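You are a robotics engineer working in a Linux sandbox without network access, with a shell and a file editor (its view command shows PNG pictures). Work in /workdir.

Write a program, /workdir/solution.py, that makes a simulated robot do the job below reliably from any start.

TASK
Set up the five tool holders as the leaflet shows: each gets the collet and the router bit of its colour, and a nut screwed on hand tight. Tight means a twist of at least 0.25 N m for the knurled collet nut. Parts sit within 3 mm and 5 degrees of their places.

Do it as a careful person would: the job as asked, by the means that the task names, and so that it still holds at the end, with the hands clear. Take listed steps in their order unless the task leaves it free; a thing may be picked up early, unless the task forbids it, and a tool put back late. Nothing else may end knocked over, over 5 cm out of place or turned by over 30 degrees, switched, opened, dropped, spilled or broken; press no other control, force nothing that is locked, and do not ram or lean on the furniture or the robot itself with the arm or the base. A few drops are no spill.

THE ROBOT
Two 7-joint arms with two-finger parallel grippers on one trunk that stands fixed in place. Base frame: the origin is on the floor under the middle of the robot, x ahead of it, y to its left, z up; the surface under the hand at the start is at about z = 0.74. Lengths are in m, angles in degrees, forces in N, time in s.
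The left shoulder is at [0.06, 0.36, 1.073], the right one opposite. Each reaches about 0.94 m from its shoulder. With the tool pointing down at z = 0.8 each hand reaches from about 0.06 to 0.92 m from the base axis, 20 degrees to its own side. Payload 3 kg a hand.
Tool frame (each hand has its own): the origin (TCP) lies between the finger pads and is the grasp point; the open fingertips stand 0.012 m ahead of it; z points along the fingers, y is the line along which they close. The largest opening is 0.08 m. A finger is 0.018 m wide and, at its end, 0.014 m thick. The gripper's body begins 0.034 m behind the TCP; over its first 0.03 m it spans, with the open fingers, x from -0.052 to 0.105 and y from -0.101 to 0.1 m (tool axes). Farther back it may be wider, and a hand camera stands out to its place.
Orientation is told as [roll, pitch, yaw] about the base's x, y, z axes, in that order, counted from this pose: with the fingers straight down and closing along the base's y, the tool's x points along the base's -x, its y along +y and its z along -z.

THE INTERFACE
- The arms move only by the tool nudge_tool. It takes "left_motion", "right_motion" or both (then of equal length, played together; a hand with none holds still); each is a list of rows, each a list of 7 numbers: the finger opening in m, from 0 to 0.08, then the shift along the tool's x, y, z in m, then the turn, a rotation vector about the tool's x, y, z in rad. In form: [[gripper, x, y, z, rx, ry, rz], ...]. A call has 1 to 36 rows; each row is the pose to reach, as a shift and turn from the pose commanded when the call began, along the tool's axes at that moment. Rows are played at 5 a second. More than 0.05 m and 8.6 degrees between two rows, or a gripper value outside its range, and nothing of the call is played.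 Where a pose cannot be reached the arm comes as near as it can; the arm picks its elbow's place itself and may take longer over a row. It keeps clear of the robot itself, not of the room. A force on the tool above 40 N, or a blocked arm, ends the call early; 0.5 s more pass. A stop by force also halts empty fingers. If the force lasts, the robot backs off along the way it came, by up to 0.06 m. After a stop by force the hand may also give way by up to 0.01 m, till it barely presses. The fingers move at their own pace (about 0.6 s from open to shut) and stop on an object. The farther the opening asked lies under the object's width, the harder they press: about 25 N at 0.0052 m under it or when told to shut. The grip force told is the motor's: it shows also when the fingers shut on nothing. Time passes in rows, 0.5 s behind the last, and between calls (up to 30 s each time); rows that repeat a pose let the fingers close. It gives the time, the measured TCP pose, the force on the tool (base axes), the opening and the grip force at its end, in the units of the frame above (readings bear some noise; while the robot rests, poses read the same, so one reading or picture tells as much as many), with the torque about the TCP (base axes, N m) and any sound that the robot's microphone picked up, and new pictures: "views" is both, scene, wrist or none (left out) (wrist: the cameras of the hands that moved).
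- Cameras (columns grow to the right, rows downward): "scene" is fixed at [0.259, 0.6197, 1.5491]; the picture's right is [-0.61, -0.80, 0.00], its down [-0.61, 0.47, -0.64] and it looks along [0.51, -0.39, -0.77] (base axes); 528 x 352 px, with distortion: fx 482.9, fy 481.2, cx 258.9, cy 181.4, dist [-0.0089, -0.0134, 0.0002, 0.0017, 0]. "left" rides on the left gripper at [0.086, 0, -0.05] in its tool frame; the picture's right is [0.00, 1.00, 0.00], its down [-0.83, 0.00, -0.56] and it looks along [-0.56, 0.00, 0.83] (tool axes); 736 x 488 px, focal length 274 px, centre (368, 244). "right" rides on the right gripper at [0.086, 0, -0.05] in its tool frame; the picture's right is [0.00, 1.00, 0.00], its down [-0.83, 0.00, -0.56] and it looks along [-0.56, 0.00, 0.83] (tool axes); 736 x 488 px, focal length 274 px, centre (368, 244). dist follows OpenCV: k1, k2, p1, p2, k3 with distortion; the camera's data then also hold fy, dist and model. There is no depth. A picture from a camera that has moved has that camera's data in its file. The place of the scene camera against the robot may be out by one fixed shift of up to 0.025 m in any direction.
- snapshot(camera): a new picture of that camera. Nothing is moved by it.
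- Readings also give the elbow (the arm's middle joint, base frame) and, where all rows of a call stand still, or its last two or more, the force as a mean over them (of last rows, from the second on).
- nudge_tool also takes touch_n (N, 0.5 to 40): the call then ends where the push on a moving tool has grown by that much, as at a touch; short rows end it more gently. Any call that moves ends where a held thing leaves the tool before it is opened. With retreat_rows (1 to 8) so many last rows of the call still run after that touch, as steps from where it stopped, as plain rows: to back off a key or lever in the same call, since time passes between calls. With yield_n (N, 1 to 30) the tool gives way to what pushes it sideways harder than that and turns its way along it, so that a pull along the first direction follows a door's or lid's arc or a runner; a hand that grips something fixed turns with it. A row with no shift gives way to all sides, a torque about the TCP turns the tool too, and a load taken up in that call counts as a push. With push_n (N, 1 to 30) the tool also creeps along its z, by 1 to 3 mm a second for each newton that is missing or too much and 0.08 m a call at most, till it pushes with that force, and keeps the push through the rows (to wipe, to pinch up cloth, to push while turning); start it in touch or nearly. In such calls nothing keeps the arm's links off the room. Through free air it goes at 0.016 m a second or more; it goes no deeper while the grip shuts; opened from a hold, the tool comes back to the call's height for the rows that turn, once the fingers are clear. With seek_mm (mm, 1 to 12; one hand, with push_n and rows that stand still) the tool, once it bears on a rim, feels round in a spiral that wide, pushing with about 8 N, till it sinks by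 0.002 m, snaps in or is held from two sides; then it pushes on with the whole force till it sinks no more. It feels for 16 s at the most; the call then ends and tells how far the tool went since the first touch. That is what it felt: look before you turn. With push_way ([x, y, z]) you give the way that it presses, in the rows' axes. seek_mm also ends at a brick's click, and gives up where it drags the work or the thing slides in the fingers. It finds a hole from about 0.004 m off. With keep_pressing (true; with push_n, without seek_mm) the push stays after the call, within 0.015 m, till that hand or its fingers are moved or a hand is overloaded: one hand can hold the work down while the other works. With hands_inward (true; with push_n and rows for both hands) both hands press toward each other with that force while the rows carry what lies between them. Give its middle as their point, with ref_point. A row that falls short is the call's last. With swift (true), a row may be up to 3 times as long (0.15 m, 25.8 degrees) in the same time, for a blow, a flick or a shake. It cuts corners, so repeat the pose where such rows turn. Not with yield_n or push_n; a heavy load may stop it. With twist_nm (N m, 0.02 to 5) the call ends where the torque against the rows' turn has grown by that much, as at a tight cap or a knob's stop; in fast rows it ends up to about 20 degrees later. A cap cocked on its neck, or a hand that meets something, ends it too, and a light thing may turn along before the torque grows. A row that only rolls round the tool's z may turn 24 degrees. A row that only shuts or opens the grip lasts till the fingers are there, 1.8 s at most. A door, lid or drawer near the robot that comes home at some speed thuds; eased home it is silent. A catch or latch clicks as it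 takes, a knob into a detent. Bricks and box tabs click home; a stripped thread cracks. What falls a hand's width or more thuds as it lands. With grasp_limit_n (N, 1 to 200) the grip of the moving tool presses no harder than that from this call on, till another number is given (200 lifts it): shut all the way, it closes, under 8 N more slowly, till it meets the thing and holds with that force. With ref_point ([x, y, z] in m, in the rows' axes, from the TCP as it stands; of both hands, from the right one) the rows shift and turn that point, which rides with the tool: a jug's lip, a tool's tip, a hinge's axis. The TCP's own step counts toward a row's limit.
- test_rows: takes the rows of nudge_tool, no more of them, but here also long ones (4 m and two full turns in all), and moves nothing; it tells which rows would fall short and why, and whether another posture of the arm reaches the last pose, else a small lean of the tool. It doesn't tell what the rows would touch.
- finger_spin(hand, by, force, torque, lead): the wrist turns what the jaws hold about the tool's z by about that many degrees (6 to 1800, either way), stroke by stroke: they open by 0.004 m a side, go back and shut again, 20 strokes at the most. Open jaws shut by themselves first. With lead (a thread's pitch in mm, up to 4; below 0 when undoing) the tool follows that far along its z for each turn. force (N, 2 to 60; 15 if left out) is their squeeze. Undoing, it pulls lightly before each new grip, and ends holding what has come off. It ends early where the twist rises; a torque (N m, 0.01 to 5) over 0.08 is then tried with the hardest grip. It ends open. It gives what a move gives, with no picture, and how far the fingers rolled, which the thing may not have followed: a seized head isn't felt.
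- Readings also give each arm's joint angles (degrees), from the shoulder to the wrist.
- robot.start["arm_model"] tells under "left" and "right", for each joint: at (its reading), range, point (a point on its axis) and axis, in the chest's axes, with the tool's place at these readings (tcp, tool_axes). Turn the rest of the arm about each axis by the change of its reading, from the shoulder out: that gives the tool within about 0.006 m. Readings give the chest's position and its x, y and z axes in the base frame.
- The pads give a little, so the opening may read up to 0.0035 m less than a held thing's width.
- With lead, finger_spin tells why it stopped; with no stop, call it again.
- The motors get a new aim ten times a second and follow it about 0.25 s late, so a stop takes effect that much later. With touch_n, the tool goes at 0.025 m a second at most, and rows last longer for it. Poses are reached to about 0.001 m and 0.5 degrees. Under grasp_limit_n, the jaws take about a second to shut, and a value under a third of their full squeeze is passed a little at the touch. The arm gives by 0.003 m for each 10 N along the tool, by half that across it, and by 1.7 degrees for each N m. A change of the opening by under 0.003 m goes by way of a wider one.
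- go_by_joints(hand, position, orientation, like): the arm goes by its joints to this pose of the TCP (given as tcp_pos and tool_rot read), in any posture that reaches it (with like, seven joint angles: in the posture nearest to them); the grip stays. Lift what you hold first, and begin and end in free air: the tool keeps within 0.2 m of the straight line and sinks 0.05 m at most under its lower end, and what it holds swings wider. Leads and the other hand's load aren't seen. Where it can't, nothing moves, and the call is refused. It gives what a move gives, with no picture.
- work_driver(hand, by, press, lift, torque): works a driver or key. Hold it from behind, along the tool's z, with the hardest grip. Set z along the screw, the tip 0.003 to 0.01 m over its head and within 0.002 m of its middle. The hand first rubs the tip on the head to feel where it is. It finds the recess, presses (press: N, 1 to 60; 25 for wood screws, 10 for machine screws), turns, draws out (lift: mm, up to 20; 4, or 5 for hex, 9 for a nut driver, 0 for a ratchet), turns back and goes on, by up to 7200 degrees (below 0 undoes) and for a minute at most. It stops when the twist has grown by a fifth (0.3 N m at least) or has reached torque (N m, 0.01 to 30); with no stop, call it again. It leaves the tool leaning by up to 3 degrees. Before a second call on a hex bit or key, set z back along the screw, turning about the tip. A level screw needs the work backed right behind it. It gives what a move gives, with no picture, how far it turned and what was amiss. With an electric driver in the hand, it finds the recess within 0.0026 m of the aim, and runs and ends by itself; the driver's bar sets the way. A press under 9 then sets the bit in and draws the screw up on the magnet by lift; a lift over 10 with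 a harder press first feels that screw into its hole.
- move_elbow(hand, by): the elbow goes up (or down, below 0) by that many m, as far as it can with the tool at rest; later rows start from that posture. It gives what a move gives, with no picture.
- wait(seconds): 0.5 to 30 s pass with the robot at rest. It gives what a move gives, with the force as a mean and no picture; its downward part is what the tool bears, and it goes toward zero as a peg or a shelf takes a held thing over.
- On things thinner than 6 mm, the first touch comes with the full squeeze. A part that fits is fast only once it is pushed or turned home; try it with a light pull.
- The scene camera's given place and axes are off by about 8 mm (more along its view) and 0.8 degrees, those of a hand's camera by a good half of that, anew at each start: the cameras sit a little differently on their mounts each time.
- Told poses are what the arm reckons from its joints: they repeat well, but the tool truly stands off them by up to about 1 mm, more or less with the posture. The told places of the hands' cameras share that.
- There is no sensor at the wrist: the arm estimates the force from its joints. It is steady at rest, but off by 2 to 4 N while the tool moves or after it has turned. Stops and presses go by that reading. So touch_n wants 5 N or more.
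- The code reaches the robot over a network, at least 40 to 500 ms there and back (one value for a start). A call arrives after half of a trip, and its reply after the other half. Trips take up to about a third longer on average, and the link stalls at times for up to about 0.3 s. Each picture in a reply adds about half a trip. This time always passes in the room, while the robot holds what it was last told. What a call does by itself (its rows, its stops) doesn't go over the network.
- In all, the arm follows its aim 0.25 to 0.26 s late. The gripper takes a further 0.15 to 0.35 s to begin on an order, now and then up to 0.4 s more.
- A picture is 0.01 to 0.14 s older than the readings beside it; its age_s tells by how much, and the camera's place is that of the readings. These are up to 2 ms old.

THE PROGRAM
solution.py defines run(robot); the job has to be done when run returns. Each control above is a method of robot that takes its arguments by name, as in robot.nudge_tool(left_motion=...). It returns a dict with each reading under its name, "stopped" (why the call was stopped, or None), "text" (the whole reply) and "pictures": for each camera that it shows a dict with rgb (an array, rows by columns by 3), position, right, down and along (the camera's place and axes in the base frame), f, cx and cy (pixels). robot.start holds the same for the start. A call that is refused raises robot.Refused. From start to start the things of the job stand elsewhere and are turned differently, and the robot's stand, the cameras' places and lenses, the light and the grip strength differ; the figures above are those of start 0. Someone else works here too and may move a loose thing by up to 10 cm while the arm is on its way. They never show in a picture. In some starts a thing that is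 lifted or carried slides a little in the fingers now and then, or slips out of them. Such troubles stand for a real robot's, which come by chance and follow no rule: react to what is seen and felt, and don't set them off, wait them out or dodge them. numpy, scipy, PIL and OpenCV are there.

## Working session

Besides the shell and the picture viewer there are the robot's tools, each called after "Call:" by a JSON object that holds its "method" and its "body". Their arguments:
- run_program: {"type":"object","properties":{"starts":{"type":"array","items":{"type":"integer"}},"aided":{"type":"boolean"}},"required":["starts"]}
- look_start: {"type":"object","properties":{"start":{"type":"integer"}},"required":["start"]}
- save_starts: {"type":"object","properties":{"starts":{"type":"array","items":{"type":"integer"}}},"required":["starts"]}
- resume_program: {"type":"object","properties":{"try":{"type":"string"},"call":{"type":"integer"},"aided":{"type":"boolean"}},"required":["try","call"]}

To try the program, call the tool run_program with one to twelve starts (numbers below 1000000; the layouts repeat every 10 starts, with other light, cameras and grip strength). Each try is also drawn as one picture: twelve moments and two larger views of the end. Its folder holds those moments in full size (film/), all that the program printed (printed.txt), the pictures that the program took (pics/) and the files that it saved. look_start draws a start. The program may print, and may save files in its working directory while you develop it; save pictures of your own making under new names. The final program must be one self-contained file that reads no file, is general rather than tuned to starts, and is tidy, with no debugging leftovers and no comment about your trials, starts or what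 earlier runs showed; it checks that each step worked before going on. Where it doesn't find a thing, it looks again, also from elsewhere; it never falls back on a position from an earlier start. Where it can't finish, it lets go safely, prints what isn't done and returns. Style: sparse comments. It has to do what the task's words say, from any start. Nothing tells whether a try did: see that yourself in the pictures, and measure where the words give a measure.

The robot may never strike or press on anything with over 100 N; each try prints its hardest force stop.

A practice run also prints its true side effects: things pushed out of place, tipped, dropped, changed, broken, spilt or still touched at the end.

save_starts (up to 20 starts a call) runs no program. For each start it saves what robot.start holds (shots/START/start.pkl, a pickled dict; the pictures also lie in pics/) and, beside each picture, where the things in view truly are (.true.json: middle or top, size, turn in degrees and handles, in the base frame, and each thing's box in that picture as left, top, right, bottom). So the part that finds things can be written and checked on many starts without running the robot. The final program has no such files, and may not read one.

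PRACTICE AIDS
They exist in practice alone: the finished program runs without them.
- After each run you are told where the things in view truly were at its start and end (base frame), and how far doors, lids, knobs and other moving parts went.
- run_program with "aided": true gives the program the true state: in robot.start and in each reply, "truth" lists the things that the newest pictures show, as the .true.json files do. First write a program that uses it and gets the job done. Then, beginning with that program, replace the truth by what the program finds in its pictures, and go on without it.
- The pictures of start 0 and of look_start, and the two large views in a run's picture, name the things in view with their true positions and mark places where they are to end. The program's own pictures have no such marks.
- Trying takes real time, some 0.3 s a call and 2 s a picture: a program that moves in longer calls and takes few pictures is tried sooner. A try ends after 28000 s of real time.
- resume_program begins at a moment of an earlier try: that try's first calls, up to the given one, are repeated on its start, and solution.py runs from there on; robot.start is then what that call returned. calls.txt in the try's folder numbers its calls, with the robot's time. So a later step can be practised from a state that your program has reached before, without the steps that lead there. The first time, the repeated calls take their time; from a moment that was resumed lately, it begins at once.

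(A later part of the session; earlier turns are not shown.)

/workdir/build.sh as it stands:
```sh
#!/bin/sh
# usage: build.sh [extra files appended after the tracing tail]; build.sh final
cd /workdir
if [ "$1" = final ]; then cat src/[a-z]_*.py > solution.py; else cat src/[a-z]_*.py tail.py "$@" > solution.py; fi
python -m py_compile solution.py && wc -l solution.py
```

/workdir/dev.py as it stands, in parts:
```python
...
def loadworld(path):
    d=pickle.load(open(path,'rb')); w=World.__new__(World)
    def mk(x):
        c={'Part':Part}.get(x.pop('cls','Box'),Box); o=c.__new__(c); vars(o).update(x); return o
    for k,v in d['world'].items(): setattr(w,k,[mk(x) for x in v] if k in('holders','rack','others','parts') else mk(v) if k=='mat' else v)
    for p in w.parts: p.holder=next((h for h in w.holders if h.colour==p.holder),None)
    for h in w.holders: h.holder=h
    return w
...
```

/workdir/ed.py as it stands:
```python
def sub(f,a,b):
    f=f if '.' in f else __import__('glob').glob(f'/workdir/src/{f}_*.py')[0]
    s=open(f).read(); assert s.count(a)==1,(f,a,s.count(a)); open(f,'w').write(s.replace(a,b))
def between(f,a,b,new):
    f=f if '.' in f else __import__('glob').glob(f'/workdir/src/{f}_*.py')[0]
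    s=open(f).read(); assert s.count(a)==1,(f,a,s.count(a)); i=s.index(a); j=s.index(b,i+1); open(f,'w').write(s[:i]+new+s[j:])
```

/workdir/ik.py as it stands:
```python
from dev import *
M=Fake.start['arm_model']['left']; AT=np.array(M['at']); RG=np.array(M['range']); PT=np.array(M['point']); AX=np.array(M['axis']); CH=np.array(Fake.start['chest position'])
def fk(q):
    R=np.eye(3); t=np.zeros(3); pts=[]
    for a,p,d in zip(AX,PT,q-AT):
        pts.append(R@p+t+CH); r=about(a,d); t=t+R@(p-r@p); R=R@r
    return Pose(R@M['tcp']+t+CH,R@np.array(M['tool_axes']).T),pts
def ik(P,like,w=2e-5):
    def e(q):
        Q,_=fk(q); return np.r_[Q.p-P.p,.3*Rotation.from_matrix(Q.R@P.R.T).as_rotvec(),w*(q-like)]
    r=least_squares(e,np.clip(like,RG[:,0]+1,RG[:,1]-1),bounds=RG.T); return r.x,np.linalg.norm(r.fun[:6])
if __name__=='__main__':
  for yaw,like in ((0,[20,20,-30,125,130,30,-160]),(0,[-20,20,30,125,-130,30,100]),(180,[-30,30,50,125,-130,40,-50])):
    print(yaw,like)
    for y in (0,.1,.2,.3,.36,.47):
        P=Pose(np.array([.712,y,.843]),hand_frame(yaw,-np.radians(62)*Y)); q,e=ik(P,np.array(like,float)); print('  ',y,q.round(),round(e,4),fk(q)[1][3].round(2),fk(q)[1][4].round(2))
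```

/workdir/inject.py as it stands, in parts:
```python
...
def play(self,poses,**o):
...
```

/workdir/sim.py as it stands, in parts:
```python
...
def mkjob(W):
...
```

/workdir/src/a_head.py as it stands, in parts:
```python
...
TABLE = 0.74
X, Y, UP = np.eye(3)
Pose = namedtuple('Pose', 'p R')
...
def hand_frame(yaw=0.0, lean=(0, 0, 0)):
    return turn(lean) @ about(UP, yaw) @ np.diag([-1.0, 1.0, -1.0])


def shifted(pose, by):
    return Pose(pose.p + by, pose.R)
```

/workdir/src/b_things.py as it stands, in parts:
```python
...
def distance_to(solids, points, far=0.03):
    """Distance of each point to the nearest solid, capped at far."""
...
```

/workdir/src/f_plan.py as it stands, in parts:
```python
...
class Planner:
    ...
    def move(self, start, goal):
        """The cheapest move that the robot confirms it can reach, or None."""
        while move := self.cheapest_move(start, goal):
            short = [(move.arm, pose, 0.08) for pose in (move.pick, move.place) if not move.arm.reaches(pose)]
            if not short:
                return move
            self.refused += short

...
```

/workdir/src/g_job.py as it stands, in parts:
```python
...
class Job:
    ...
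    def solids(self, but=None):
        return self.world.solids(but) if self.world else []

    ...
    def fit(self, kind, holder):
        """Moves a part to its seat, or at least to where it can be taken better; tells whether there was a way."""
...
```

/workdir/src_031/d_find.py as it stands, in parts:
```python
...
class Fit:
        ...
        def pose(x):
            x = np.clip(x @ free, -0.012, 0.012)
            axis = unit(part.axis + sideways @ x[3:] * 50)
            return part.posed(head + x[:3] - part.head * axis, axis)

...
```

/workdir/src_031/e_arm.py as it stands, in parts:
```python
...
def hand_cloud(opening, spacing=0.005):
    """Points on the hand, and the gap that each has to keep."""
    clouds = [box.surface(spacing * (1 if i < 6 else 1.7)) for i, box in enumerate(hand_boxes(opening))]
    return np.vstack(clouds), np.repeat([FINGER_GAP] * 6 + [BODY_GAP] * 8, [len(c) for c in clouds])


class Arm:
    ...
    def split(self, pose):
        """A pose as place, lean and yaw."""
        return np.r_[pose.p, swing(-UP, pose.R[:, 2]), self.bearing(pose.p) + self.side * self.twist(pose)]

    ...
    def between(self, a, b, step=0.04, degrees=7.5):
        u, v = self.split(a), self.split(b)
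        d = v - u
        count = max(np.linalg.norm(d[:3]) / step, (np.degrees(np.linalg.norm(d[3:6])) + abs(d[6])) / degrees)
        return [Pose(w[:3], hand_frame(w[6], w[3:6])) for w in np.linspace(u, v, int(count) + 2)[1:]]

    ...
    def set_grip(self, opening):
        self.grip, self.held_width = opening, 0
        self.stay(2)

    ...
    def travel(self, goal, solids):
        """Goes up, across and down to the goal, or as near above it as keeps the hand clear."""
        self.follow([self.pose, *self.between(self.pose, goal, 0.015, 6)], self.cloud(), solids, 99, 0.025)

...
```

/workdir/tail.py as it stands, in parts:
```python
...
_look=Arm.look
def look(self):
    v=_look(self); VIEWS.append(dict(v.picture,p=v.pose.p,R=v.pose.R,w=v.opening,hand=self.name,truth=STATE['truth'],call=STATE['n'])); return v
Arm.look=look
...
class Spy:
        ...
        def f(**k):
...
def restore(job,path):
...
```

```bash
cd /workdir && export OPENBLAS_NUM_THREADS=1; grep -v '^    \.' runs/034_start36/log.txt | tail -n 22 | cut -c1-200; free -g | head -2; cat > t30.py <<'E'
# replay one fit offline: run call kind colour
from sim import *
import faulthandler, resource; faulthandler.dump_traceback_later(200,exit=True)
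def state(run,call): return max((f for f in glob.glob(f'runs/{run}/state[0-9]*.pkl') if int(f.split('state')[-1][:-4])<=call),key=lambda f:int(f.split('state')[-1][:-4]))
if __name__=='__main__':
    run,call,kind,colour=sys.argv[1:5]; W=loadworld(state(run,int(call))); job,R=mkjob(W); h=next(h for h in W.holders if h.colour==colour)
    t=time.time(); print(job.fit(kind,h),time.time()-t,resource.getrusage(0).ru_maxrss/1e3)
E
python t30.py 034_start31 761 collet red 2>&1 | tail -n 12
```

```text
> move [call 680 clock 1832.5 real 1953]
> relay [call 680 clock 1832.5 real 2079]
> relay [call 680 clock 1832.5 real 2085]
> dislodge <blue bit [ 0.7885 -0.1496  0.7488] t88 h79> <blue holder [0.7204 0.01   0.811 ] t0 h0> [call 680 clock 1832.5 real 2085]
> shove [call 680 clock 1832.5 real 2085]
< shove [[ 0.7705 -0.2092  0.7559][  0. -15. 150.], [ 0.7912 -0.1749  0.7559][  0. -15. 150.]] 5s
    684 r {'touch_n': 7} [0.7712, -0.2086, 0.7578] [0.0, -15.1, 150.2] w 0.0 F [0.0, 1.0, 1.5] T [-0.15, -0.08, 0.09] STOPPED stopped in row 19 (right hand): the force on the tool changed by as much a
> survey [call 685 clock 1878.2 real 2106]
  found <blue bit [ 0.7881 -0.1499  0.7488] t88 h78> <orange collet [0.8571 0.0349 0.7544] t82 h-142> missing []
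< dislodge True 90s
< fit True 251s
> fit bit <blue holder [0.7204 0.01   0.811 ] t0 h0> [call 739 clock 1984.8 real 2175]
> examine <blue bit [ 0.7881 -0.1499  0.7488] t88 h78> [call 739 clock 1984.8 real 2175]
> move [call 752 clock 2031.9 real 2200]
> relay [call 752 clock 2031.9 real 2216]
> relay [call 752 clock 2031.9 real 2219]
> dislodge <blue bit [ 0.7884 -0.1491  0.7488] t88 h78> <blue holder [0.7204 0.01   0.811 ] t0 h0> [call 752 clock 2031.9 real 2219]
> shove [call 752 clock 2031.9 real 2219]
< shove [[ 0.7741 -0.2111  0.7569][  0.  30. -90.], [ 0.7872 -0.1899  0.7569][  0.  30. -90.]] 5s
    756 r {'touch_n': 7} [0.7735, -0.2109, 0.7571] [0.3, 29.8, -89.9] w 0.0 F [1.4, -1.5, 2.0] T [0.25, 0.11, 0.1]
    757 r {'touch_n': 7} [0.7871, -0.1902, 0.7573] [-0.3, 30.1, -90.1] w 0.0 F [-2.7, -0.9, -1.0] T [-0.05, -0.29, -0.21]
> survey [call 757 clock 2068.9 real 2237]
               total        used        free      shared  buff/cache   available
Mem:               3           0           3           0           0           3
<red collet [0.581 0.257 0.754] t86 h32> 3.6 l g[ 0. 16.] b-70 o0.051 (t16 y32) (t70 y-10)  29 rows h [ 16  33  31  33  82 130 136 134] 5.0
True 9.74373483657837 273.836
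```

```bash
cd /workdir && python - <<'E'
from ed import *
sub('tail.py',"""    v=_look(self); VIEWS.append(dict(v.picture,p=v.pose.p,R=v.pose.R,w=v.opening,hand=self.name,truth=STATE['truth'],call=STATE['n'])); return v""",
"""    v=_look(self); VIEWS.append(dict(v.picture,rgb=None,p=v.pose.p,R=v.pose.R,w=v.opening,hand=self.name,truth=STATE['truth'],call=STATE['n'])); return v""")
E
ls runs/034_start38/pics | head -8; ls runs/034_start38/pics | wc -l
f(){ awk -v a=$2 -v b=$3 '{n=($1==".")?$2:$1} n+0>=a&&n+0<=b{on=1} n+0>b{exit} on{print}' runs/034_start$1/log.txt | grep -v '^> \(pick\|put\|carry\)' | sed 's/  */ /g; s/{.touch_n.: 7}//' | cut -c1-${4:-250}; }
echo 37; grep "^< move\|^< relay" runs/034_start37/log.txt | grep "blue bit" | cut -c1-230; f 37 527 533; echo 38; grep "^< shove\|^< relay.*red bit" runs/034_start38/log.txt | cut -c1-230; f 38 953 957; f 38 1027 1030; f 38 1212 1215; echo 32; grep -B3 "pick TROUBLE\|carry TROUBLE the right\|examine TROUBLE" runs/034_start32/log.txt | sed 's/  */ /g' | cut -c1-290
```

```text
000_left.json
000_left.png
000_right.json
000_right.png
000_scene.json
000_scene.png
010_left.json
010_left.png
1288
37
< move Move(0.1 right g[0.    0.    0.024][0. 0. 0.] o0.039 pick[ 0.565  -0.3558  0.817 ][0. 0. 0.] place[ 0.7205 -0.0904  0.882 ][ 0.  0. 20.] <blue bit [ 0.7205 -0.0904  0.857 ] t0 h0>) 3s
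< move Move(3.7 left g[-0.0085  0.      0.024 ][  0. -40.   0.] o0.039 pick[ 0.6072 -0.131   0.7581][  0.  48. 180.] place[ 0.7135 -0.0855  0.882 ][  0. -40. -35.] <blue bit [ 0.7205 -0.0904  0.857 ] t0 h0>) 39s
 . 527 r [0.4501, -0.3802, 1.0399] [-0.1, 0.1, 0.0] w 0.0798 F [-1.6, -0.2, -1.4] q [ -4 -25 1 150 0 56 -3]
> move [call 527 clock 1328.0 real 1488]
> relay [call 527 clock 1328.0 real 1540]
> relay [call 527 clock 1328.0 real 1544]
> dislodge <blue bit [ 0.6612 -0.1391 0.7488] t88 h-110> <blue holder [ 0.7205 -0.0904 0.811 ] t0 h0> [call 527 clock 1328.0 real 1544]
> shove [call 527 clock 1328.0 real 1544]
< shove [[ 0.6718 -0.1857 0.7569][ 0. -30. 0.], [ 0.6202 -0.1666 0.7569][ 0. -30. 0.]] 9s
 . 528 r [0.4502, -0.3801, 1.0402] [-0.1, 0.1, 0.0] w 0.0 F [-1.1, -0.2, -2.1] q [ -4 -26 1 150 1 56 -3]
 . 529 r [0.6086, -0.241, 0.8486] [0.2, -21.3, -0.3] w 0.0 F [-2.3, 1.6, -0.7] q [ 15 21 -7 136 -30 2 40]
 . 530 r [0.6716, -0.1848, 0.8123] [-0.2, -30.0, 0.3] w 0.0 F [-1.7, 1.9, -2.9] q [ 35 37 -23 123 -29 -8 49]
 531 r  [0.671, -0.1847, 0.7947] [-0.2, -30.1, 0.3] w 0.0 F [1.9, -0.6, 1.1] T [0.17, 0.27, 0.25] STOPPED stopped in row 8 (right hand): the force on the tool passed its limit at 40 N (the reading
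 532 r [0.6737, -0.1863, 0.7961] [-0.2, -30.2, 0.3] w 0.0 F [-0.3, -1.3, 3.3] q [ 35 40 -23 122 -28 -9 49] STOPPED stopped in row 1 (right hand): the force on the tool passed its limit at 40 N (the reading
! dislodge TROUBLE stopped in row 1 (right hand): the force on the tool passed its limit at 40 N (the readings are from after the stop); the commanded pose is now the measured one
! fit TROUBLE stopped in row 1 (right hand): the force on the tool passed its limit at 40 N (the readings are from after the stop); the commanded pose is now the measured one
> let_go [call 532 clock 1371.1 real 1567]
 533 r [0.6721, -0.1852, 0.795] [-0.1, -30.2, 0.3] w 0.0101 F [0.4, 0.9, 1.5] q [ 36 40 -23 122 -28 -9 50] STOPPED stopped in row 1 (right hand): the force on the tool passed its limit at 40 N (the reading
38
< shove [[ 0.6715 -0.1384  0.7568][  0. -45.   0.], [ 0.6166 -0.1339  0.7568][  0. -45.   0.]] 12s
< shove [[ 0.671  -0.0353  0.7569][  0. -30.   0.], [ 0.6244 -0.1349  0.7569][  0. -30.   0.]] 9s
< shove [[ 0.6707 -0.0359  0.7568][  0.  45. 180.], [ 0.6243 -0.1357  0.7568][  0.  45. 180.]] 8s
< shove [[ 0.6712 -0.0346  0.7568][  0. -45.   0.], [ 0.6243 -0.1341  0.7568][  0. -45.   0.]] 7s
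< shove [[ 0.6552 -0.1595  0.7559][  0. -15.   0.], [0.5997 0.0482 0.7559][  0. -15.   0.]] 8s
< shove [[ 0.6666 -0.0273  0.7559][  0. -15.   0.], [ 0.6123 -0.0017  0.7559][  0. -15.   0.]] 1s
< relay Move(7.8 left g[-0.011 -0.    -0.008][  0. -80.   0.] o0.028 pick[0.6312 0.0196 0.7564][-0.  8.  5.] place[0.6123 0.0108 0.7584][  0.   8. 150.] <red bit [0.605  0.015  0.7456] t88 h150>) 7s
 . 953 r [0.6716, -0.1383, 0.7918] [-0.1, -44.8, 0.0] w 0.0 F [-9.5, -3.2, 5.0] q [ -23 50 44 113 -130 38 117]
 . 954 r [0.6717, -0.1383, 0.7919] [-0.2, -44.7, 0.2] w 0.0 F [-15.2, -3.3, 3.8] q [ -24 52 46 114 -130 39 116]
 . 955 r [0.6718, -0.1383, 0.7919] [-0.1, -44.6, 0.1] w 0.0 F [-24.5, -5.6, 7.8] q [ -26 52 47 114 -130 40 115]
> survey [call 955 clock 2432.8 real 2669]
 956 r [0.6731, -0.1393, 0.7936] [-0.1, -44.8, 0.1] w 0.014 F [-2.1, -3.1, 4.4] q [ -26 53 48 114 -130 40 115] STOPPED stopped in row 2 (right hand): the force on the tool passed its limit at 40 N (the reading
! survey TROUBLE stopped in row 2 (right hand): the force on the tool passed its limit at 40 N (the readings are from after the stop); the commanded pose is now the measured one
! dislodge TROUBLE stopped in row 2 (right hand): the force on the tool passed its limit at 40 N (the readings are from after the stop); the commanded pose is now the measured one
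! fit TROUBLE stopped in row 2 (right hand): the force on the tool passed its limit at 40 N (the readings are from after the stop); the commanded pose is now the measured one
> let_go [call 956 clock 2433.8 real 2670]
 . 957 r [0.6725, -0.1388, 0.793] [-0.1, -44.8, 0.1] w 0.0245 F [-0.3, -0.9, 2.3] q [ -26 53 48 114 -130 40 115]
 . 1027 r [0.5801, -0.1774, 0.8819] [0.1, -17.5, -0.4] w 0.0 F [0.1, -2.3, -0.4] q [ 9 15 8 137 -30 14 45]
 . 1028 r [0.6701, -0.0353, 0.8105] [0.2, -29.9, 0.1] w 0.0 F [2.5, -1.3, 0.4] q [ 37 41 -12 107 -47 8 74]
 1029 r  [0.6711, -0.0353, 0.7817] [0.0, -30.4, 0.2] w 0.0 F [0.0, 1.5, 0.8] T [-0.09, 0.21, -0.03] STOPPED stopped in row 12 (right hand): the force on the tool passed its limit at 40 N (the readin
 . 1030 r [0.6713, -0.0334, 0.782] [-0.2, -30.3, 0.1] w 0.0003 F [-7.1, -3.9, 1.7] q [ 39 46 -15 105 -48 6 78]
 . 1212 r [0.5803, -0.1762, 0.882] [-0.1, -26.5, -0.2] w 0.0 F [2.0, -2.5, -2.2] q [ 12 16 2 136 -65 7 77]
 . 1213 r [0.671, -0.0347, 0.8113] [0.2, -44.9, -0.1] w 0.0 F [3.7, -2.5, -3.5] q [ 1 46 31 105 -114 34 119]
 1214 r  [0.6704, -0.035, 0.791] [0.2, -45.0, -0.2] w 0.0 F [0.4, -1.9, -0.2] T [0.11, 0.02, 0.23] STOPPED stopped in row 9 (right hand): the force on the tool passed its limit at 40 N (the reading
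 . 1215 r [0.6715, -0.0312, 0.7917] [0.1, -45.0, -0.2] w 0.0 F [-3.3, -4.8, 2.6] q [ -2 50 35 104 -118 38 118]
> survey [call 1215 clock 3076.5 real 3102]
32
> carry [call 309 clock 763.7 real 944]
 . 310 r [0.7267, -0.1098, 0.8718] [-32.4, -36.1, 54.4] w 0.015 F [1.2, 2.6, -3.5] q [ 56 49 -45 112 -35 -20 31]
 . 311 r [0.708, -0.0792, 0.9276] [-24.6, -56.4, 41.0] w 0.015 F [2.1, 3.1, -3.5] q [ 62 45 -42 120 -1 -33 18] right hand out of reach, approached as far as the arm can: row 7 (row 7: joint 6 at its en
! carry TROUBLE the right arm fell short
--
> carry [call 338 clock 856.5 real 1039]
 . 339 r [0.7204, -0.1043, 0.8822] [-32.1, -39.9, 52.8] w 0.015 F [2.6, 0.2, -3.6] q [ 61 51 -50 114 -34 -24 36]
 . 340 r [0.7079, -0.0797, 0.9268] [-24.5, -56.5, 40.9] w 0.015 F [2.7, 0.4, -5.0] q [ 60 45 -40 120 0 -33 16] right hand out of reach, approached as far as the arm can: row 5 (row 5: joint 6 at its en
! carry TROUBLE the right arm fell short
--
> carry [call 367 clock 948.8 real 1126]
 . 368 r [0.7263, -0.1097, 0.874] [-33.0, -35.6, 55.1] w 0.015 F [1.8, -0.7, -2.8] q [ 56 48 -45 112 -35 -20 30]
 . 369 r [0.7083, -0.0806, 0.9255] [-25.1, -55.9, 41.8] w 0.015 F [3.7, -0.5, -4.2] q [ 60 44 -40 120 0 -33 15] right hand out of reach, approached as far as the arm can: row 6 (row 6: joint 6 at its en
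! carry TROUBLE the right arm fell short
--
> carry [call 398 clock 1045.2 real 1223]
 . 399 r [0.7262, -0.1102, 0.8703] [-33.0, -35.6, 55.4] w 0.015 F [2.6, -0.7, -3.7] q [ 56 50 -46 112 -37 -21 32]
 . 400 r [0.7077, -0.0795, 0.9269] [-26.0, -56.1, 42.4] w 0.015 F [2.8, 1.1, -5.3] q [ 60 45 -40 120 1 -33 15] right hand out of reach, approached as far as the arm can: row 7 (row 7: joint 6 at its en
! carry TROUBLE the right arm fell short
--
> carry [call 427 clock 1139.2 real 1315]
 . 428 r [0.7206, -0.1042, 0.8762] [-32.5, -39.9, 53.3] w 0.015 F [1.2, -1.7, -3.5] q [ 60 51 -48 114 -29 -25 31]
 . 429 r [0.707, -0.079, 0.9283] [-26.1, -56.1, 42.6] w 0.015 F [2.5, 0.4, -3.4] q [ 60 44 -40 120 1 -33 14] right hand out of reach, approached as far as the arm can: row 6 (row 6: joint 6 at its en
! carry TROUBLE the right arm fell short
--
> carry [call 828 clock 2248.8 real 2456]
 . 829 r [0.7078, -0.1159, 0.8638] [-33.2, -40.0, 54.3] w 0.015 F [2.9, -0.2, -3.7] q [ 61 52 -49 118 -25 -29 28]
 . 830 r [0.7079, -0.0801, 0.9267] [-25.4, -56.2, 42.0] w 0.015 F [2.4, 1.4, -4.1] q [ 61 45 -40 120 0 -33 16] right hand out of reach, approached as far as the arm can: row 7 (row 7: joint 6 at its en
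! carry TROUBLE the right arm fell short
--
> carry [call 858 clock 2363.9 real 2538]
 . 859 r [0.7199, -0.1285, 0.8386] [-34.2, -34.4, 57.3] w 0.015 F [3.0, -1.0, -4.3] q [ 55 53 -44 114 -28 -25 22]
 . 860 r [0.7074, -0.0823, 0.9245] [-26.1, -55.4, 43.1] w 0.015 F [2.7, -1.1, -4.5] q [ 59 44 -39 120 0 -33 14] right hand out of reach, approached as far as the arm can: row 9 (row 9: joint 6 at its en
! carry TROUBLE the right arm fell short
--
> carry [call 887 clock 2496.9 real 2647]
 . 888 r [0.7196, -0.1281, 0.8373] [-34.1, -34.3, 57.6] w 0.015 F [4.3, 0.8, -4.5] q [ 55 53 -45 114 -29 -26 24]
 . 889 r [0.708, -0.0823, 0.9235] [-26.6, -55.4, 43.2] w 0.015 F [5.4, 0.3, -4.5] q [ 60 45 -40 120 0 -33 14] right hand out of reach, approached as far as the arm can: row 8 (row 8: joint 6 at its en
! carry TROUBLE the right arm fell short
--
> carry [call 917 clock 2618.9 real 2742]
 . 918 r [0.7206, -0.1276, 0.8374] [-34.5, -34.2, 58.2] w 0.015 F [1.2, -0.7, -2.8] q [ 54 53 -44 114 -27 -25 20]
 . 919 r [0.7082, -0.083, 0.9251] [-26.2, -55.6, 42.9] w 0.015 F [0.6, 0.7, -2.6] q [ 59 44 -39 120 0 -33 14] right hand out of reach, approached as far as the arm can: row 9 (row 9: joint 6 at its en
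! carry TROUBLE the right arm fell short
--
> carry [call 948 clock 2729.0 real 2826]
 . 949 r [0.72, -0.1288, 0.8371] [-34.6, -34.1, 58.3] w 0.015 F [2.4, 0.3, -3.3] q [ 55 53 -44 114 -27 -26 20]
 . 950 r [0.7078, -0.0834, 0.9237] [-27.2, -55.0, 43.9] w 0.015 F [3.9, 0.3, -2.9] q [ 58 44 -37 120 3 -33 10] right hand out of reach, approached as far as the arm can: row 8 (row 8: joint 6 at its en
! carry TROUBLE the right arm fell short
--
> carry [call 979 clock 2837.4 real 2901]
 . 980 r [0.7206, -0.1273, 0.8374] [-34.6, -34.1, 58.0] w 0.015 F [2.1, 0.4, -4.2] q [ 55 53 -44 114 -27 -25 21]
 . 981 r [0.7081, -0.1063, 0.8791] [-31.2, -48.6, 49.6] w 0.015 F [0.9, 0.5, -4.7] q [ 53 47 -34 120 0 -33 5] right hand out of reach, approached as far as the arm can: row 4 (row 4: joint 6 at its en
! carry TROUBLE the right arm fell short
--
> carry [call 1059 clock 3076.9 real 3054]
 . 1060 r [0.7202, -0.1277, 0.8372] [-34.8, -33.8, 58.5] w 0.015 F [2.3, 1.9, -3.0] q [ 55 53 -44 114 -27 -25 20]
 . 1061 r [0.7075, -0.0836, 0.9239] [-27.2, -55.1, 44.2] w 0.015 F [4.0, 1.5, -3.8] q [ 58 44 -37 120 2 -33 10] right hand out of reach, approached as far as the arm can: row 8 (row 8: joint 6 at its en
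! carry TROUBLE the right arm fell short
--
> carry [call 1089 clock 3187.1 real 3128]
 . 1090 r [0.7204, -0.128, 0.8374] [-34.9, -34.5, 58.4] w 0.015 F [3.7, 0.3, -5.3] q [ 60 59 -53 111 -39 -29 39]
 . 1091 r [0.7081, -0.0815, 0.925] [-26.8, -55.6, 43.4] w 0.015 F [3.9, -0.2, -5.1] q [ 60 44 -39 120 1 -33 13] right hand out of reach, approached as far as the arm can: row 9 (row 9: joint 6 at its en
! carry TROUBLE the right arm fell short
--
> carry [call 1119 clock 3293.0 real 3197]
 . 1120 r [0.719, -0.1279, 0.8373] [-35.3, -34.0, 58.9] w 0.015 F [1.7, 0.6, -4.6] q [ 56 54 -45 114 -27 -26 21]
 . 1121 r [0.7085, -0.0816, 0.9255] [-26.7, -55.6, 43.5] w 0.015 F [3.6, 0.6, -3.4] q [ 62 46 -42 120 -2 -33 18] right hand out of reach, approached as far as the arm can: row 9 (row 9: joint 6 at its en
! carry TROUBLE the right arm fell short
```

```bash
cd /workdir && cat > x2.py <<'E'
def main(job):
    restore(job,'/workdir/runs/031_start38/state312.pkl'); job.rounds=1
    a=job.arms[1]; a.set_grip(0); pts=hand_cloud(0)[0]
    for x,y,lean in ((.70,-.54,40),(.70,-.54,48),(.664,-.113,25),(.668,-.113,25),(.671,-.113,25),(.674,-.113,25),(.664,-.075,25),(.668,-.075,25),(.671,-.075,25)):
        if y<-.5: x,y=.66,-.375
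        R=hand_frame(0,-np.radians(lean)*Y); q=Pose(np.array([x,y,TABLE+.016]),R)
        a.travel(q,job.solids()); t=a.play(a.between(a.pose,q,.0012),touch_n=5); c=a.pose.p+pts@a.pose.R.T; d=distance_to(job.solids(),c)
        print(x,y,lean,a.pose.p,str(t)[30:80],'low',round(c[:,2].min()-TABLE,4),pts[c[:,2].argmin()],'gap',d.min().round(4),pts[d.argmin()],a.force,a.torque)
        a.move(shifted(a.pose,.01*UP))
E
./build.sh x2.py
```

```text
1581 solution.py
```

Call:
{"method": "resume_program", "body": {"try": "031_start38", "call": 312, "aided": true}}

```text
start 38: the program ran to its end; ended at 855 s after 42 calls; force stops 0; side effects: none; picture: runs/035_start38/film.png
truly, at the start (base frame, m): collet middle [0.914, 0.216, 0.76], turned 158.0 degrees; spiral router bit middle [0.732, -0.295, 0.793], turned 177.0 degrees; collet middle [0.848, 0.207, 0.76], turned 10.0 degrees; ball nose router bit middle [0.776, -0.297, 0.793], turned -133.0 degrees; collet middle [0.59, -0.019, 0.76], turned -116.0 degrees; pointed router bit middle [0.644, -0.29, 0.793], turned -83.0 degrees; collet middle [0.655, 0.374, 0.76], turned 18.0 degrees; dovetail router bit middle [0.688, -0.293, 0.793], turned -33.0 degrees; collet middle [0.56, 0.056, 0.76], turned -56.0 degrees; straight router bit middle [0.82, -0.3, 0.793], turned 17.0 degrees; knurled collet nut middle [0.869, 0.128, 0.753], turned 57.0 degrees; knurled collet nut middle [0.857, 0.014, 0.753], turned 63.0 degrees; knurled collet nut middle [0.817, -0.133, 0.753], turned -22.0 degrees; knurled collet nut middle [0.652, -0.199, 0.753], turned -27.0 degrees; knurled collet nut middle [0.67, -0.442, 0.753], turned 25.0 degrees; collet block middle [0.7, 0.305, 0.75], turned -90.0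 degrees
truly, at the end (base frame, m): collet middle [0.72, 0.174, 0.832], turned 151.0 degrees; spiral router bit middle [0.732, -0.295, 0.793], turned 177.0 degrees; collet middle [0.72, 0.092, 0.832], turned 0.0 degrees; ball nose router bit middle [0.79, -0.203, 0.747], turned -171.0 degrees; collet middle [0.72, 0.009, 0.832], turned -113.0 degrees; pointed router bit middle [0.721, 0.009, 0.857], turned -58.0 degrees; collet middle [0.72, -0.072, 0.832], turned -20.0 degrees; dovetail router bit middle [0.72, -0.072, 0.857], turned -14.0 degrees; collet middle [0.72, -0.154, 0.832], turned -81.0 degrees; straight router bit middle [0.72, -0.155, 0.857], turned 28.0 degrees; knurled collet nut middle [0.604, 0.0, 0.753], turned 67.0 degrees; knurled collet nut middle [0.605, 0.105, 0.753], turned -107.0 degrees; knurled collet nut middle [0.817, -0.133, 0.753], turned -22.0 degrees; knurled collet nut middle [0.652, -0.199, 0.753], turned -27.0 degrees; knurled collet nut middle [0.67, -0.442, 0.753], turned 25.0 degrees; router bit block middle [0.732, -0.295, 0.757], turned -93.0 degrees
0.66 -0.375 40 [ 0.6608 -0.3749  0.7771]  low 0.0038 [ 0.108 -0.016 -0.046] gap 0.0183 [ 0.018   0.0589 -0.034 ] [ 2.5 -1.6  1.2] [0.3  0.14 0.19]
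0.66 -0.375 48 [ 0.6632 -0.3757  0.7956]  low 0.0196 [ 0.108 -0.016 -0.046] gap 0.03 [-0.009  0.    -0.004] [0.1 0.7 1.1] [-0.05  0.02  0.03]
0.664 -0.113 25 [ 0.6648 -0.1136  0.7559]  low 0.0012 [0.009 0.014 0.012] gap 0.0076 [-0.009 -0.014  0.012] [-1.3 -1.1 -0.7] [ 0.08 -0.13  0.01]
0.668 -0.113 25 [ 0.6681 -0.1129  0.783 ] : the force on the tool changed by as much as was  low 0.0283 [ 0.009 -0.014  0.012] gap 0.0063 [-0.009 -0.014  0.012] [3.5 3.2 1.4] [-0.31  0.47 -0.13]
0.671 -0.113 25 [ 0.6707 -0.1124  0.7568]  low 0.0021 [0.009 0.014 0.012] gap 0.0037 [-0.009  0.014  0.012] [-0.1 -1.1  0.5] [ 0.11  0.07 -0.04]
0.674 -0.113 25 [ 0.6741 -0.1132  0.7967] : the force on the tool changed by as much as was  low 0.042 [ 0.009 -0.014  0.012] gap 0.0036 [-0.009 -0.014  0.012] [-0.6 -0.2  1.9] [ 0.01 -0.04  0.24]
0.664 -0.075 25 [ 0.6641 -0.0745  0.7564]  low 0.0017 [ 0.009 -0.014  0.012] gap 0.0074 [-0.052  0.    -0.042] [0.9 1.  2.4] [0.03 0.21 0.04]
0.668 -0.075 25 [ 0.6675 -0.0756  0.7559]  low 0.0012 [ 0.009 -0.014  0.012] gap 0.0041 [-0.052  0.    -0.042] [ 1.2 -1.3 -0.4] [ 0.08  0.01 -0.02]
0.671 -0.075 25 [ 0.6715 -0.0749  0.7558]  low 0.0011 [0.009 0.014 0.012] gap -0.0001 [-0.052  0.    -0.042] [-0.8  0.6 -1.4] [-0.01 -0.09 -0.06]
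```

```bash
cd /workdir && cat > f.sh <<'E'
#!/bin/sh
awk -v a=$2 -v b=$3 '{n=($1==".")?$2:$1} n+0>=a&&n+0<=b{on=1} n+0>b{exit} on{print}' /workdir/runs/$1/log.txt | grep -v '^> \(pick\|put\|carry\)' | sed 's/  */ /g; s/{.touch_n.: 7}//; s/the force on the tool//; s/(the readings.*//' | cut -c1-${4:-250}
E
chmod +x f.sh; ./f.sh 034_start38 949 953; ./f.sh 035_start38 1 12 200;  ./f.sh 035_start38 18 22 200; python - <<'E'
import cv2,glob
f=sorted(glob.glob('runs/035_start38/film/*')); print(f[:3],len(f))
import numpy as np
ims=[cv2.imread(x) for x in f]; print([i.shape for i in ims][:3])
cv2.imwrite('v/a.png',np.hstack([ims[k] for k in (2,8)]))
E
```

```text
 . 949 r [0.4497, -0.3804, 1.04] [0.1, -0.1, -0.1] w 0.0 F [1.2, -4.1, -5.3] q [ -4 -26 1 150 1 56 -3]
 . 950 r [0.6025, -0.213, 0.8542] [0.1, -31.2, 0.1] w 0.0 F [0.9, -4.5, -4.0] q [ 24 24 -17 126 -100 -2 111]
 . 951 r [0.6714, -0.1388, 0.8103] [0.0, -44.7, -0.1] w 0.0 F [1.0, -4.4, -4.6] q [ -20 45 40 114 -126 34 119]
 952 r  [0.6704, -0.1381, 0.7911] [-0.1, -44.7, 0.0] w 0.0 F [2.3, -2.0, 0.9] T [0.24, 0.23, 0.2] STOPPED stopped in row 9 (right hand):  changed by as much as was asked; the 
 . 953 r [0.6716, -0.1383, 0.7918] [-0.1, -44.8, 0.0] w 0.0 F [-9.5, -3.2, 5.0] q [ -23 50 44 113 -130 38 117]
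 . 1 r [0.4499, -0.3803, 1.04] [0.0, -0.1, -0.2] w 0.0 F [-1.9, 0.8, 0.4] q [ -4 -26 1 150 0 56 -3]
 . 2 r [0.6248, -0.3752, 0.8144] [-0.3, -33.2, 0.3] w 0.0 F [0.4, 0.4, 2.2] q [ -8 31 8 140 7 -23 -10]
 . 3 r [0.66, -0.3744, 0.7898] [0.2, -40.0, 0.1] w 0.0 F [-1.7, -1.3, -0.2] q [ -9 40 8 132 4 -32 -9]
 4 r {'touch_n': 5} [0.6608, -0.375, 0.7815] [0.2, -40.0, 0.0] w 0.0 F [-0.6, 1.7, 1.0] T [-0.24, 0.06, -0.06] right hand out of reach, approached as far as the arm can: row 10 (row 10: joint 6 at its
 5 r {'touch_n': 5} [0.6608, -0.3749, 0.7771] [0.5, -39.5, -0.1] w 0.0 F [2.5, -1.6, 1.2] T [0.3, 0.14, 0.19] right hand out of reach, approached as far as the arm can: row 1 (row 1: joint 6 at its en
 . 6 r [0.6607, -0.3749, 0.7867] [0.4, -39.5, -0.1] w 0.0 F [-0.5, -1.4, -0.6] q [ -4 40 1 132 -3 -32 0]
 . 7 r [0.6611, -0.3747, 0.798] [0.4, -40.9, -0.1] w 0.0 F [1.4, -1.2, 1.2] q [ -5 39 3 133 -1 -33 -3] right hand out of reach, approached as far as the arm can: row 4 (row 4: joint 6 at its en
 . 8 r [0.661, -0.375, 0.7979] [0.4, -40.9, -0.1] w 0.0 F [0.9, -1.1, 1.0] q [ -5 39 3 133 -1 -33 -3] right hand out of reach, approached as far as the arm can: row 1 (row 1: joint 6 at its en
 . 9 r [0.661, -0.375, 0.798] [0.4, -40.9, -0.1] w 0.0 F [1.0, -1.2, 0.9] q [ -5 39 3 133 -1 -33 -3] right hand out of reach, approached as far as the arm can: row 1 (row 1: joint 6 at its en
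 10 r {'touch_n': 5} [0.6616, -0.3749, 0.7968] [0.4, -40.9, -0.1] w 0.0 F [-0.9, -0.5, -0.1] T [0.13, -0.04, -0.03] right hand out of reach, approached as far as the arm can: row 4 (row 4: joint 6 at 
 11 r {'touch_n': 5} [0.6632, -0.3757, 0.7956] [0.4, -40.9, -0.1] w 0.0 F [0.1, 0.7, 1.1] T [-0.05, 0.02, 0.03] right hand out of reach, approached as far as the arm can: row 1 (row 1: joint 6 at its 
 . 12 r [0.6626, -0.3745, 0.8056] [0.4, -40.9, -0.1] w 0.0 F [0.8, -0.4, -1.6] q [ -5 38 3 133 -1 -32 -2]
 18 r {'touch_n': 5} [0.6681, -0.1129, 0.783] [0.1, -25.2, -0.1] w 0.0 F [3.5, 3.2, 1.4] T [-0.31, 0.47, -0.13] STOPPED stopped in row 22 (right hand):  changed by as much as was asked; the
 . 19 r [0.6679, -0.1132, 0.7924] [0.1, -25.2, -0.2] w 0.0 F [1.7, 3.1, -0.5] q [ 49 43 -23 115 28 3 7]
 . 20 r [0.6712, -0.1129, 0.8113] [0.1, -25.2, -0.1] w 0.0 F [0.5, 2.9, 0.0] q [ 51 42 -25 116 28 5 8]
 21 r {'touch_n': 5} [0.6708, -0.113, 0.7849] [0.1, -25.2, -0.1] w 0.0 F [2.2, -3.2, 0.9] T [0.3, 0.31, 0.13]
 22 r {'touch_n': 5} [0.6713, -0.1134, 0.7595] [-0.1, -24.7, 0.3] w 0.0 F [-1.0, 2.1, -0.8] T [-0.05, -0.17, -0.07]
['runs/035_start38/film/00_742s.png', 'runs/035_start38/film/01_742s.png', 'runs/035_start38/film/02_785s.png'] 12
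[(400, 640, 3), (400, 640, 3), (400, 640, 3)]
```

View /workdir/v/a.png

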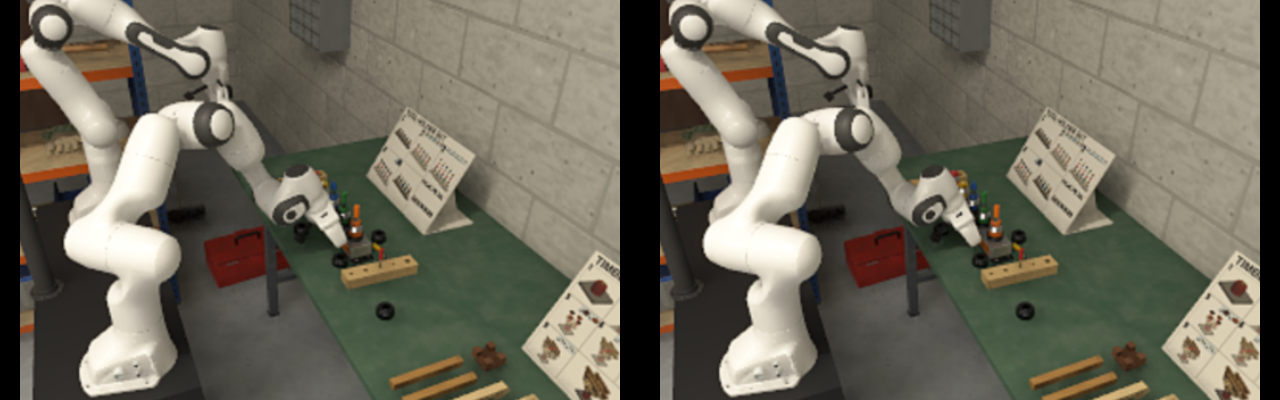

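```bash
cd /workdir && ls src && wc -l src/* && cat src/a_*.py src/b_*.py
```

```text
a_head.py
b_things.py
c_view.py
d_find.py
e_arm.py
f_plan.py
g_job.py
   65 src/a_head.py
  142 src/b_things.py
  161 src/c_view.py
  375 src/d_find.py
  182 src/e_arm.py
  191 src/f_plan.py
  365 src/g_job.py
 1481 total
"""Sets up five tool holders: a collet, then a router bit, then a nut for each."""
from collections import namedtuple
from contextlib import contextmanager, suppress
from copy import copy
from functools import cached_property, lru_cache
from itertools import combinations, islice, product

import cv2
import numpy as np
from scipy import ndimage
from scipy.optimize import least_squares, linear_sum_assignment, minimize
from scipy.sparse import csr_matrix
from scipy.sparse.csgraph import dijkstra
from scipy.spatial import KDTree
from scipy.spatial.transform import Rotation

TABLE = 0.74
X, Y, UP = np.eye(3)
Pose = namedtuple('Pose', 'p R')


class Trouble(Exception):
    """A step did not work out."""


# Geometry

def unit(v):
    return v / ((v @ v) ** 0.5 + 1e-12)


def cross(a, b):
    return np.array([a[1] * b[2] - a[2] * b[1], a[2] * b[0] - a[0] * b[2], a[0] * b[1] - a[1] * b[0]])


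def turn(vector):
    return cv2.Rodrigues(np.array(vector, float))[0]


def about(axis, degrees):
    return turn(np.radians(degrees) * axis)


def angle(a, b):
    return np.degrees(np.arccos(np.clip(a @ b, -1, 1)))


def swing(a, b):
    """Rotation vector of the shortest turn from direction a to direction b."""
    return unit(cross(a, b)) * np.radians(angle(a, b))


def basis(axis):
    """Frame with z along the axis and a level y."""
    y = unit(cross(axis, X if abs(axis[2]) > 0.999 else UP))
    return np.array([cross(y, axis), y, axis]).T


def hand_frame(yaw=0.0, lean=(0, 0, 0)):
    return turn(lean) @ about(UP, yaw) @ np.diag([-1.0, 1.0, -1.0])


def shifted(pose, by):
    return Pose(pose.p + by, pose.R)


def cheapest_way(costs, start, goal):
    """Indices of the cells on the cheapest way through a grid of costs."""
    cells, flat = np.argwhere(np.ones(costs.shape)), costs.ravel()
    i, j = KDTree(cells).query_pairs(1.8, output_type='ndarray').T
    graph = csr_matrix((np.linalg.norm(cells[i] - cells[j], axis=1) * (flat[i] + flat[j]), (i, j)), 2 * flat.shape)
    onward = dijkstra(graph, False, np.ravel_multi_index(goal, costs.shape), return_predecessors=True)[1]
    way = [np.ravel_multi_index(start, costs.shape)]
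    while onward[way[-1]] >= 0:
        way.append(onward[way[-1]])
    return cells[way]


class Box:
    kind, holder = 'box', None

    def __init__(self, centre, half, R=np.eye(3), colour=None):
        self.centre, self.half, self.R = np.array(centre, float), np.array(half, float), R
        self.size, self.colour = np.linalg.norm(half), colour

    def distance(self, points):
        q = abs(self.R.T @ (points - self.centre).T) - self.half[:, None]
        return np.sqrt((np.maximum(q, 0) ** 2).sum(0)) + np.minimum(q.max(0), 0)

    def surface(self, spacing=1.0):
        counts = (2 * self.half / spacing).astype(int) + 2
        grid = np.array(list(product(*(np.linspace(-1, 1, n) for n in counts))))
        return self.centre + (grid[abs(grid).max(1) == 1] * self.half) @ self.R.T


def hand_boxes(opening):
    """The fingers, then the body, the camera and the flange, in the tool frame."""
    y = opening / 2
    spans = [[(-.009, .009), (s * y, s * (y + thick)), z] for s in (1, -1)
             for thick, z in ((.014, (-.004, .012)), (.02, (-.018, -.004)), (.026, (-.034, -.018)))]
    spans += [[(-.018, .018), (-.101, .101), (-.05, -.034)], [(-.026, .026), (-.102, .102), (-.07, -.05)],
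              [(-.032, .032), (-.104, .104), (-.105, -.07)], [(-.052, -.028), (-.016, .016), (-.082, -.042)],
              [(.078, .108), (-.016, .016), (-.08, -.046)], [(.03, .09), (-.014, .014), (-.102, -.072)],
              [(-.03, .03), (-.088, .088), (-.145, -.105)], [(-.044, .044), (-.04, .04), (-.165, -.105)]]
    return [Box(np.mean(s, 1), np.ptp(s, axis=1) / 2) for s in spans]


# The parts, as stacks of convex sections: (finish, [(height, radius), ...]) in mm

HUES = {'red': 3, 'yellow': 46, 'blue': 220, 'green': 122, 'orange': 22}
SHANKS = {'red': 4, 'yellow': 5, 'blue': 6, 'green': 7, 'orange': 8}
CUTTERS = {'red': [(10, 6), (45, 6)], 'yellow': [(11, 7), (39, 7), (43, 5), (45, 2)],
           'blue': [(14, 9.3), (27, 9.3), (45, 1)], 'green': [(11, 6.7), (45, 10)],
           'orange': [(11, 10), (45, 10)]}
RESTS = {'collet': (0, 82, 180), 'bit': (0, 88), 'nut': (0, 90, 180)}
SEATS = {'collet': TABLE + 0.092, 'bit': TABLE + 0.117, 'nut': TABLE + 0.108}
PITCH, BAND, RIM = 0.082, TABLE + 0.071, TABLE + 0.099
SPINS = np.array([about(UP, a) for a in np.arange(0, 360, 5)])
CIRCLE = SPINS[::3] @ X


def sections_of(kind, colour):
    if kind == 'nut':
        return [('black', [(-13, 24.8), (3, 24.8), (8, 23.6), (13, 21)])]
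    if kind == 'collet':
        return [('steel', [(-20, 11), (7, 15)]), (colour, [(7, 15.5), (17, 15.5), (20, 13)])]
    if kind == 'holder':
        return [('black', [(-25, 26), (-10, 26)]), (colour, [(-9, 20), (9, 20)]), ('steel', [(9, 20), (28, 20)])]
    cutter = CUTTERS[colour]
    return [('steel', [(-45, SHANKS[colour]), (cutter[0][0], SHANKS[colour])]), (colour, cutter)]


class Part:
    """A solid of revolution; its axis points to the end that belongs on top."""

    def __init__(self, kind, colour, centre, axis=UP):
        self.kind, self.colour, self.centre, self.axis = kind, colour, np.array(centre, float), axis
        self.sections = [(finish, np.array(rings) / 1000) for finish, rings in sections_of(kind, colour)]
        self.profile = np.vstack([rings for _, rings in self.sections])
        self.bottom, self.top = self.profile[[0, -1], 0]
        self.radius = self.profile[:, 1].max()
        self.size = np.linalg.norm(self.profile, axis=1).max()
        self.head = dict(self.sections)[colour][[0, -1], 0].mean()
        self.shape = np.vstack([r * CIRCLE + h * UP for h, r in self.profile])
        bore = SHANKS.get(colour, 0) + 1
        self.bores = np.array({'nut': (20, 11.6), 'collet': (bore, bore)}.get(kind, (0, 0))) / 1000
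        self.holder = self if kind == 'holder' else None

    def __str__(self):
        return f'{self.colour} {self.kind}'

    def at(self, height):
        return self.centre + height * self.axis

    def posed(self, centre, axis):
        twin = copy(self)
        twin.centre, twin.axis = centre, axis
        return twin

    def points(self):
        return self.centre + self.shape @ basis(self.axis).T

    def cloud(self):
        rings, n = self.points(), len(CIRCLE)
        return np.linspace(rings[:-n], rings[n:], 6).reshape(-1, 3)

    def lowest(self):
        return self.points()[:, 2].min()

    def tilt(self):
        return angle(self.axis, UP)

    def is_like(self, other):
        return np.linalg.norm(self.centre - other.centre) < 0.005 and angle(self.axis, other.axis) < 10

    def resting(self, tilt):
        """The part as it would rest at that tilt: on the table, or a bit upright in its block."""
        axis = about(unit(np.cross(UP, self.axis + 1e-6 * X)), tilt) @ UP
        twin = self.posed(self.at(self.head) - self.head * axis, axis)
        floor = TABLE + 0.008 * (self.kind == 'bit' and tilt == 0)
        return twin.posed(twin.centre + (floor - twin.lowest()) * UP, axis)

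    def distance(self, points):
        d = points - self.centre
        h = d @ self.axis
        side = np.sqrt(np.maximum((d * d) @ np.ones(3) - h * h, 0)) - np.interp(h, *self.profile.T)
        end = np.maximum(h - self.top, self.bottom - h)
        return np.hypot(np.maximum(side, 0), np.maximum(end, 0)) + np.minimum(np.maximum(side, end), 0)


def seat_of(kind, holder):
    seat = Part(kind, 'black' if kind == 'nut' else holder.colour, np.r_[holder.centre[:2], SEATS[kind]])
    seat.holder = holder
    return seat


def distance_to(solids, points, far=0.03):
    """Distance of each point to the nearest solid, capped at far."""
    flat = points.reshape(-1, 3)
    x, y = flat[:, 0].copy(), flat[:, 1].copy()
    nearest = np.full(len(flat), far)
    for solid in solids:
        reach = solid.size + far
        near = np.flatnonzero((abs(x - solid.centre[0]) < reach) & (abs(y - solid.centre[1]) < reach))
        if len(near):
            nearest[near] = np.minimum(nearest[near], solid.distance(flat[near]))
    return nearest.reshape(points.shape[:-1])
```

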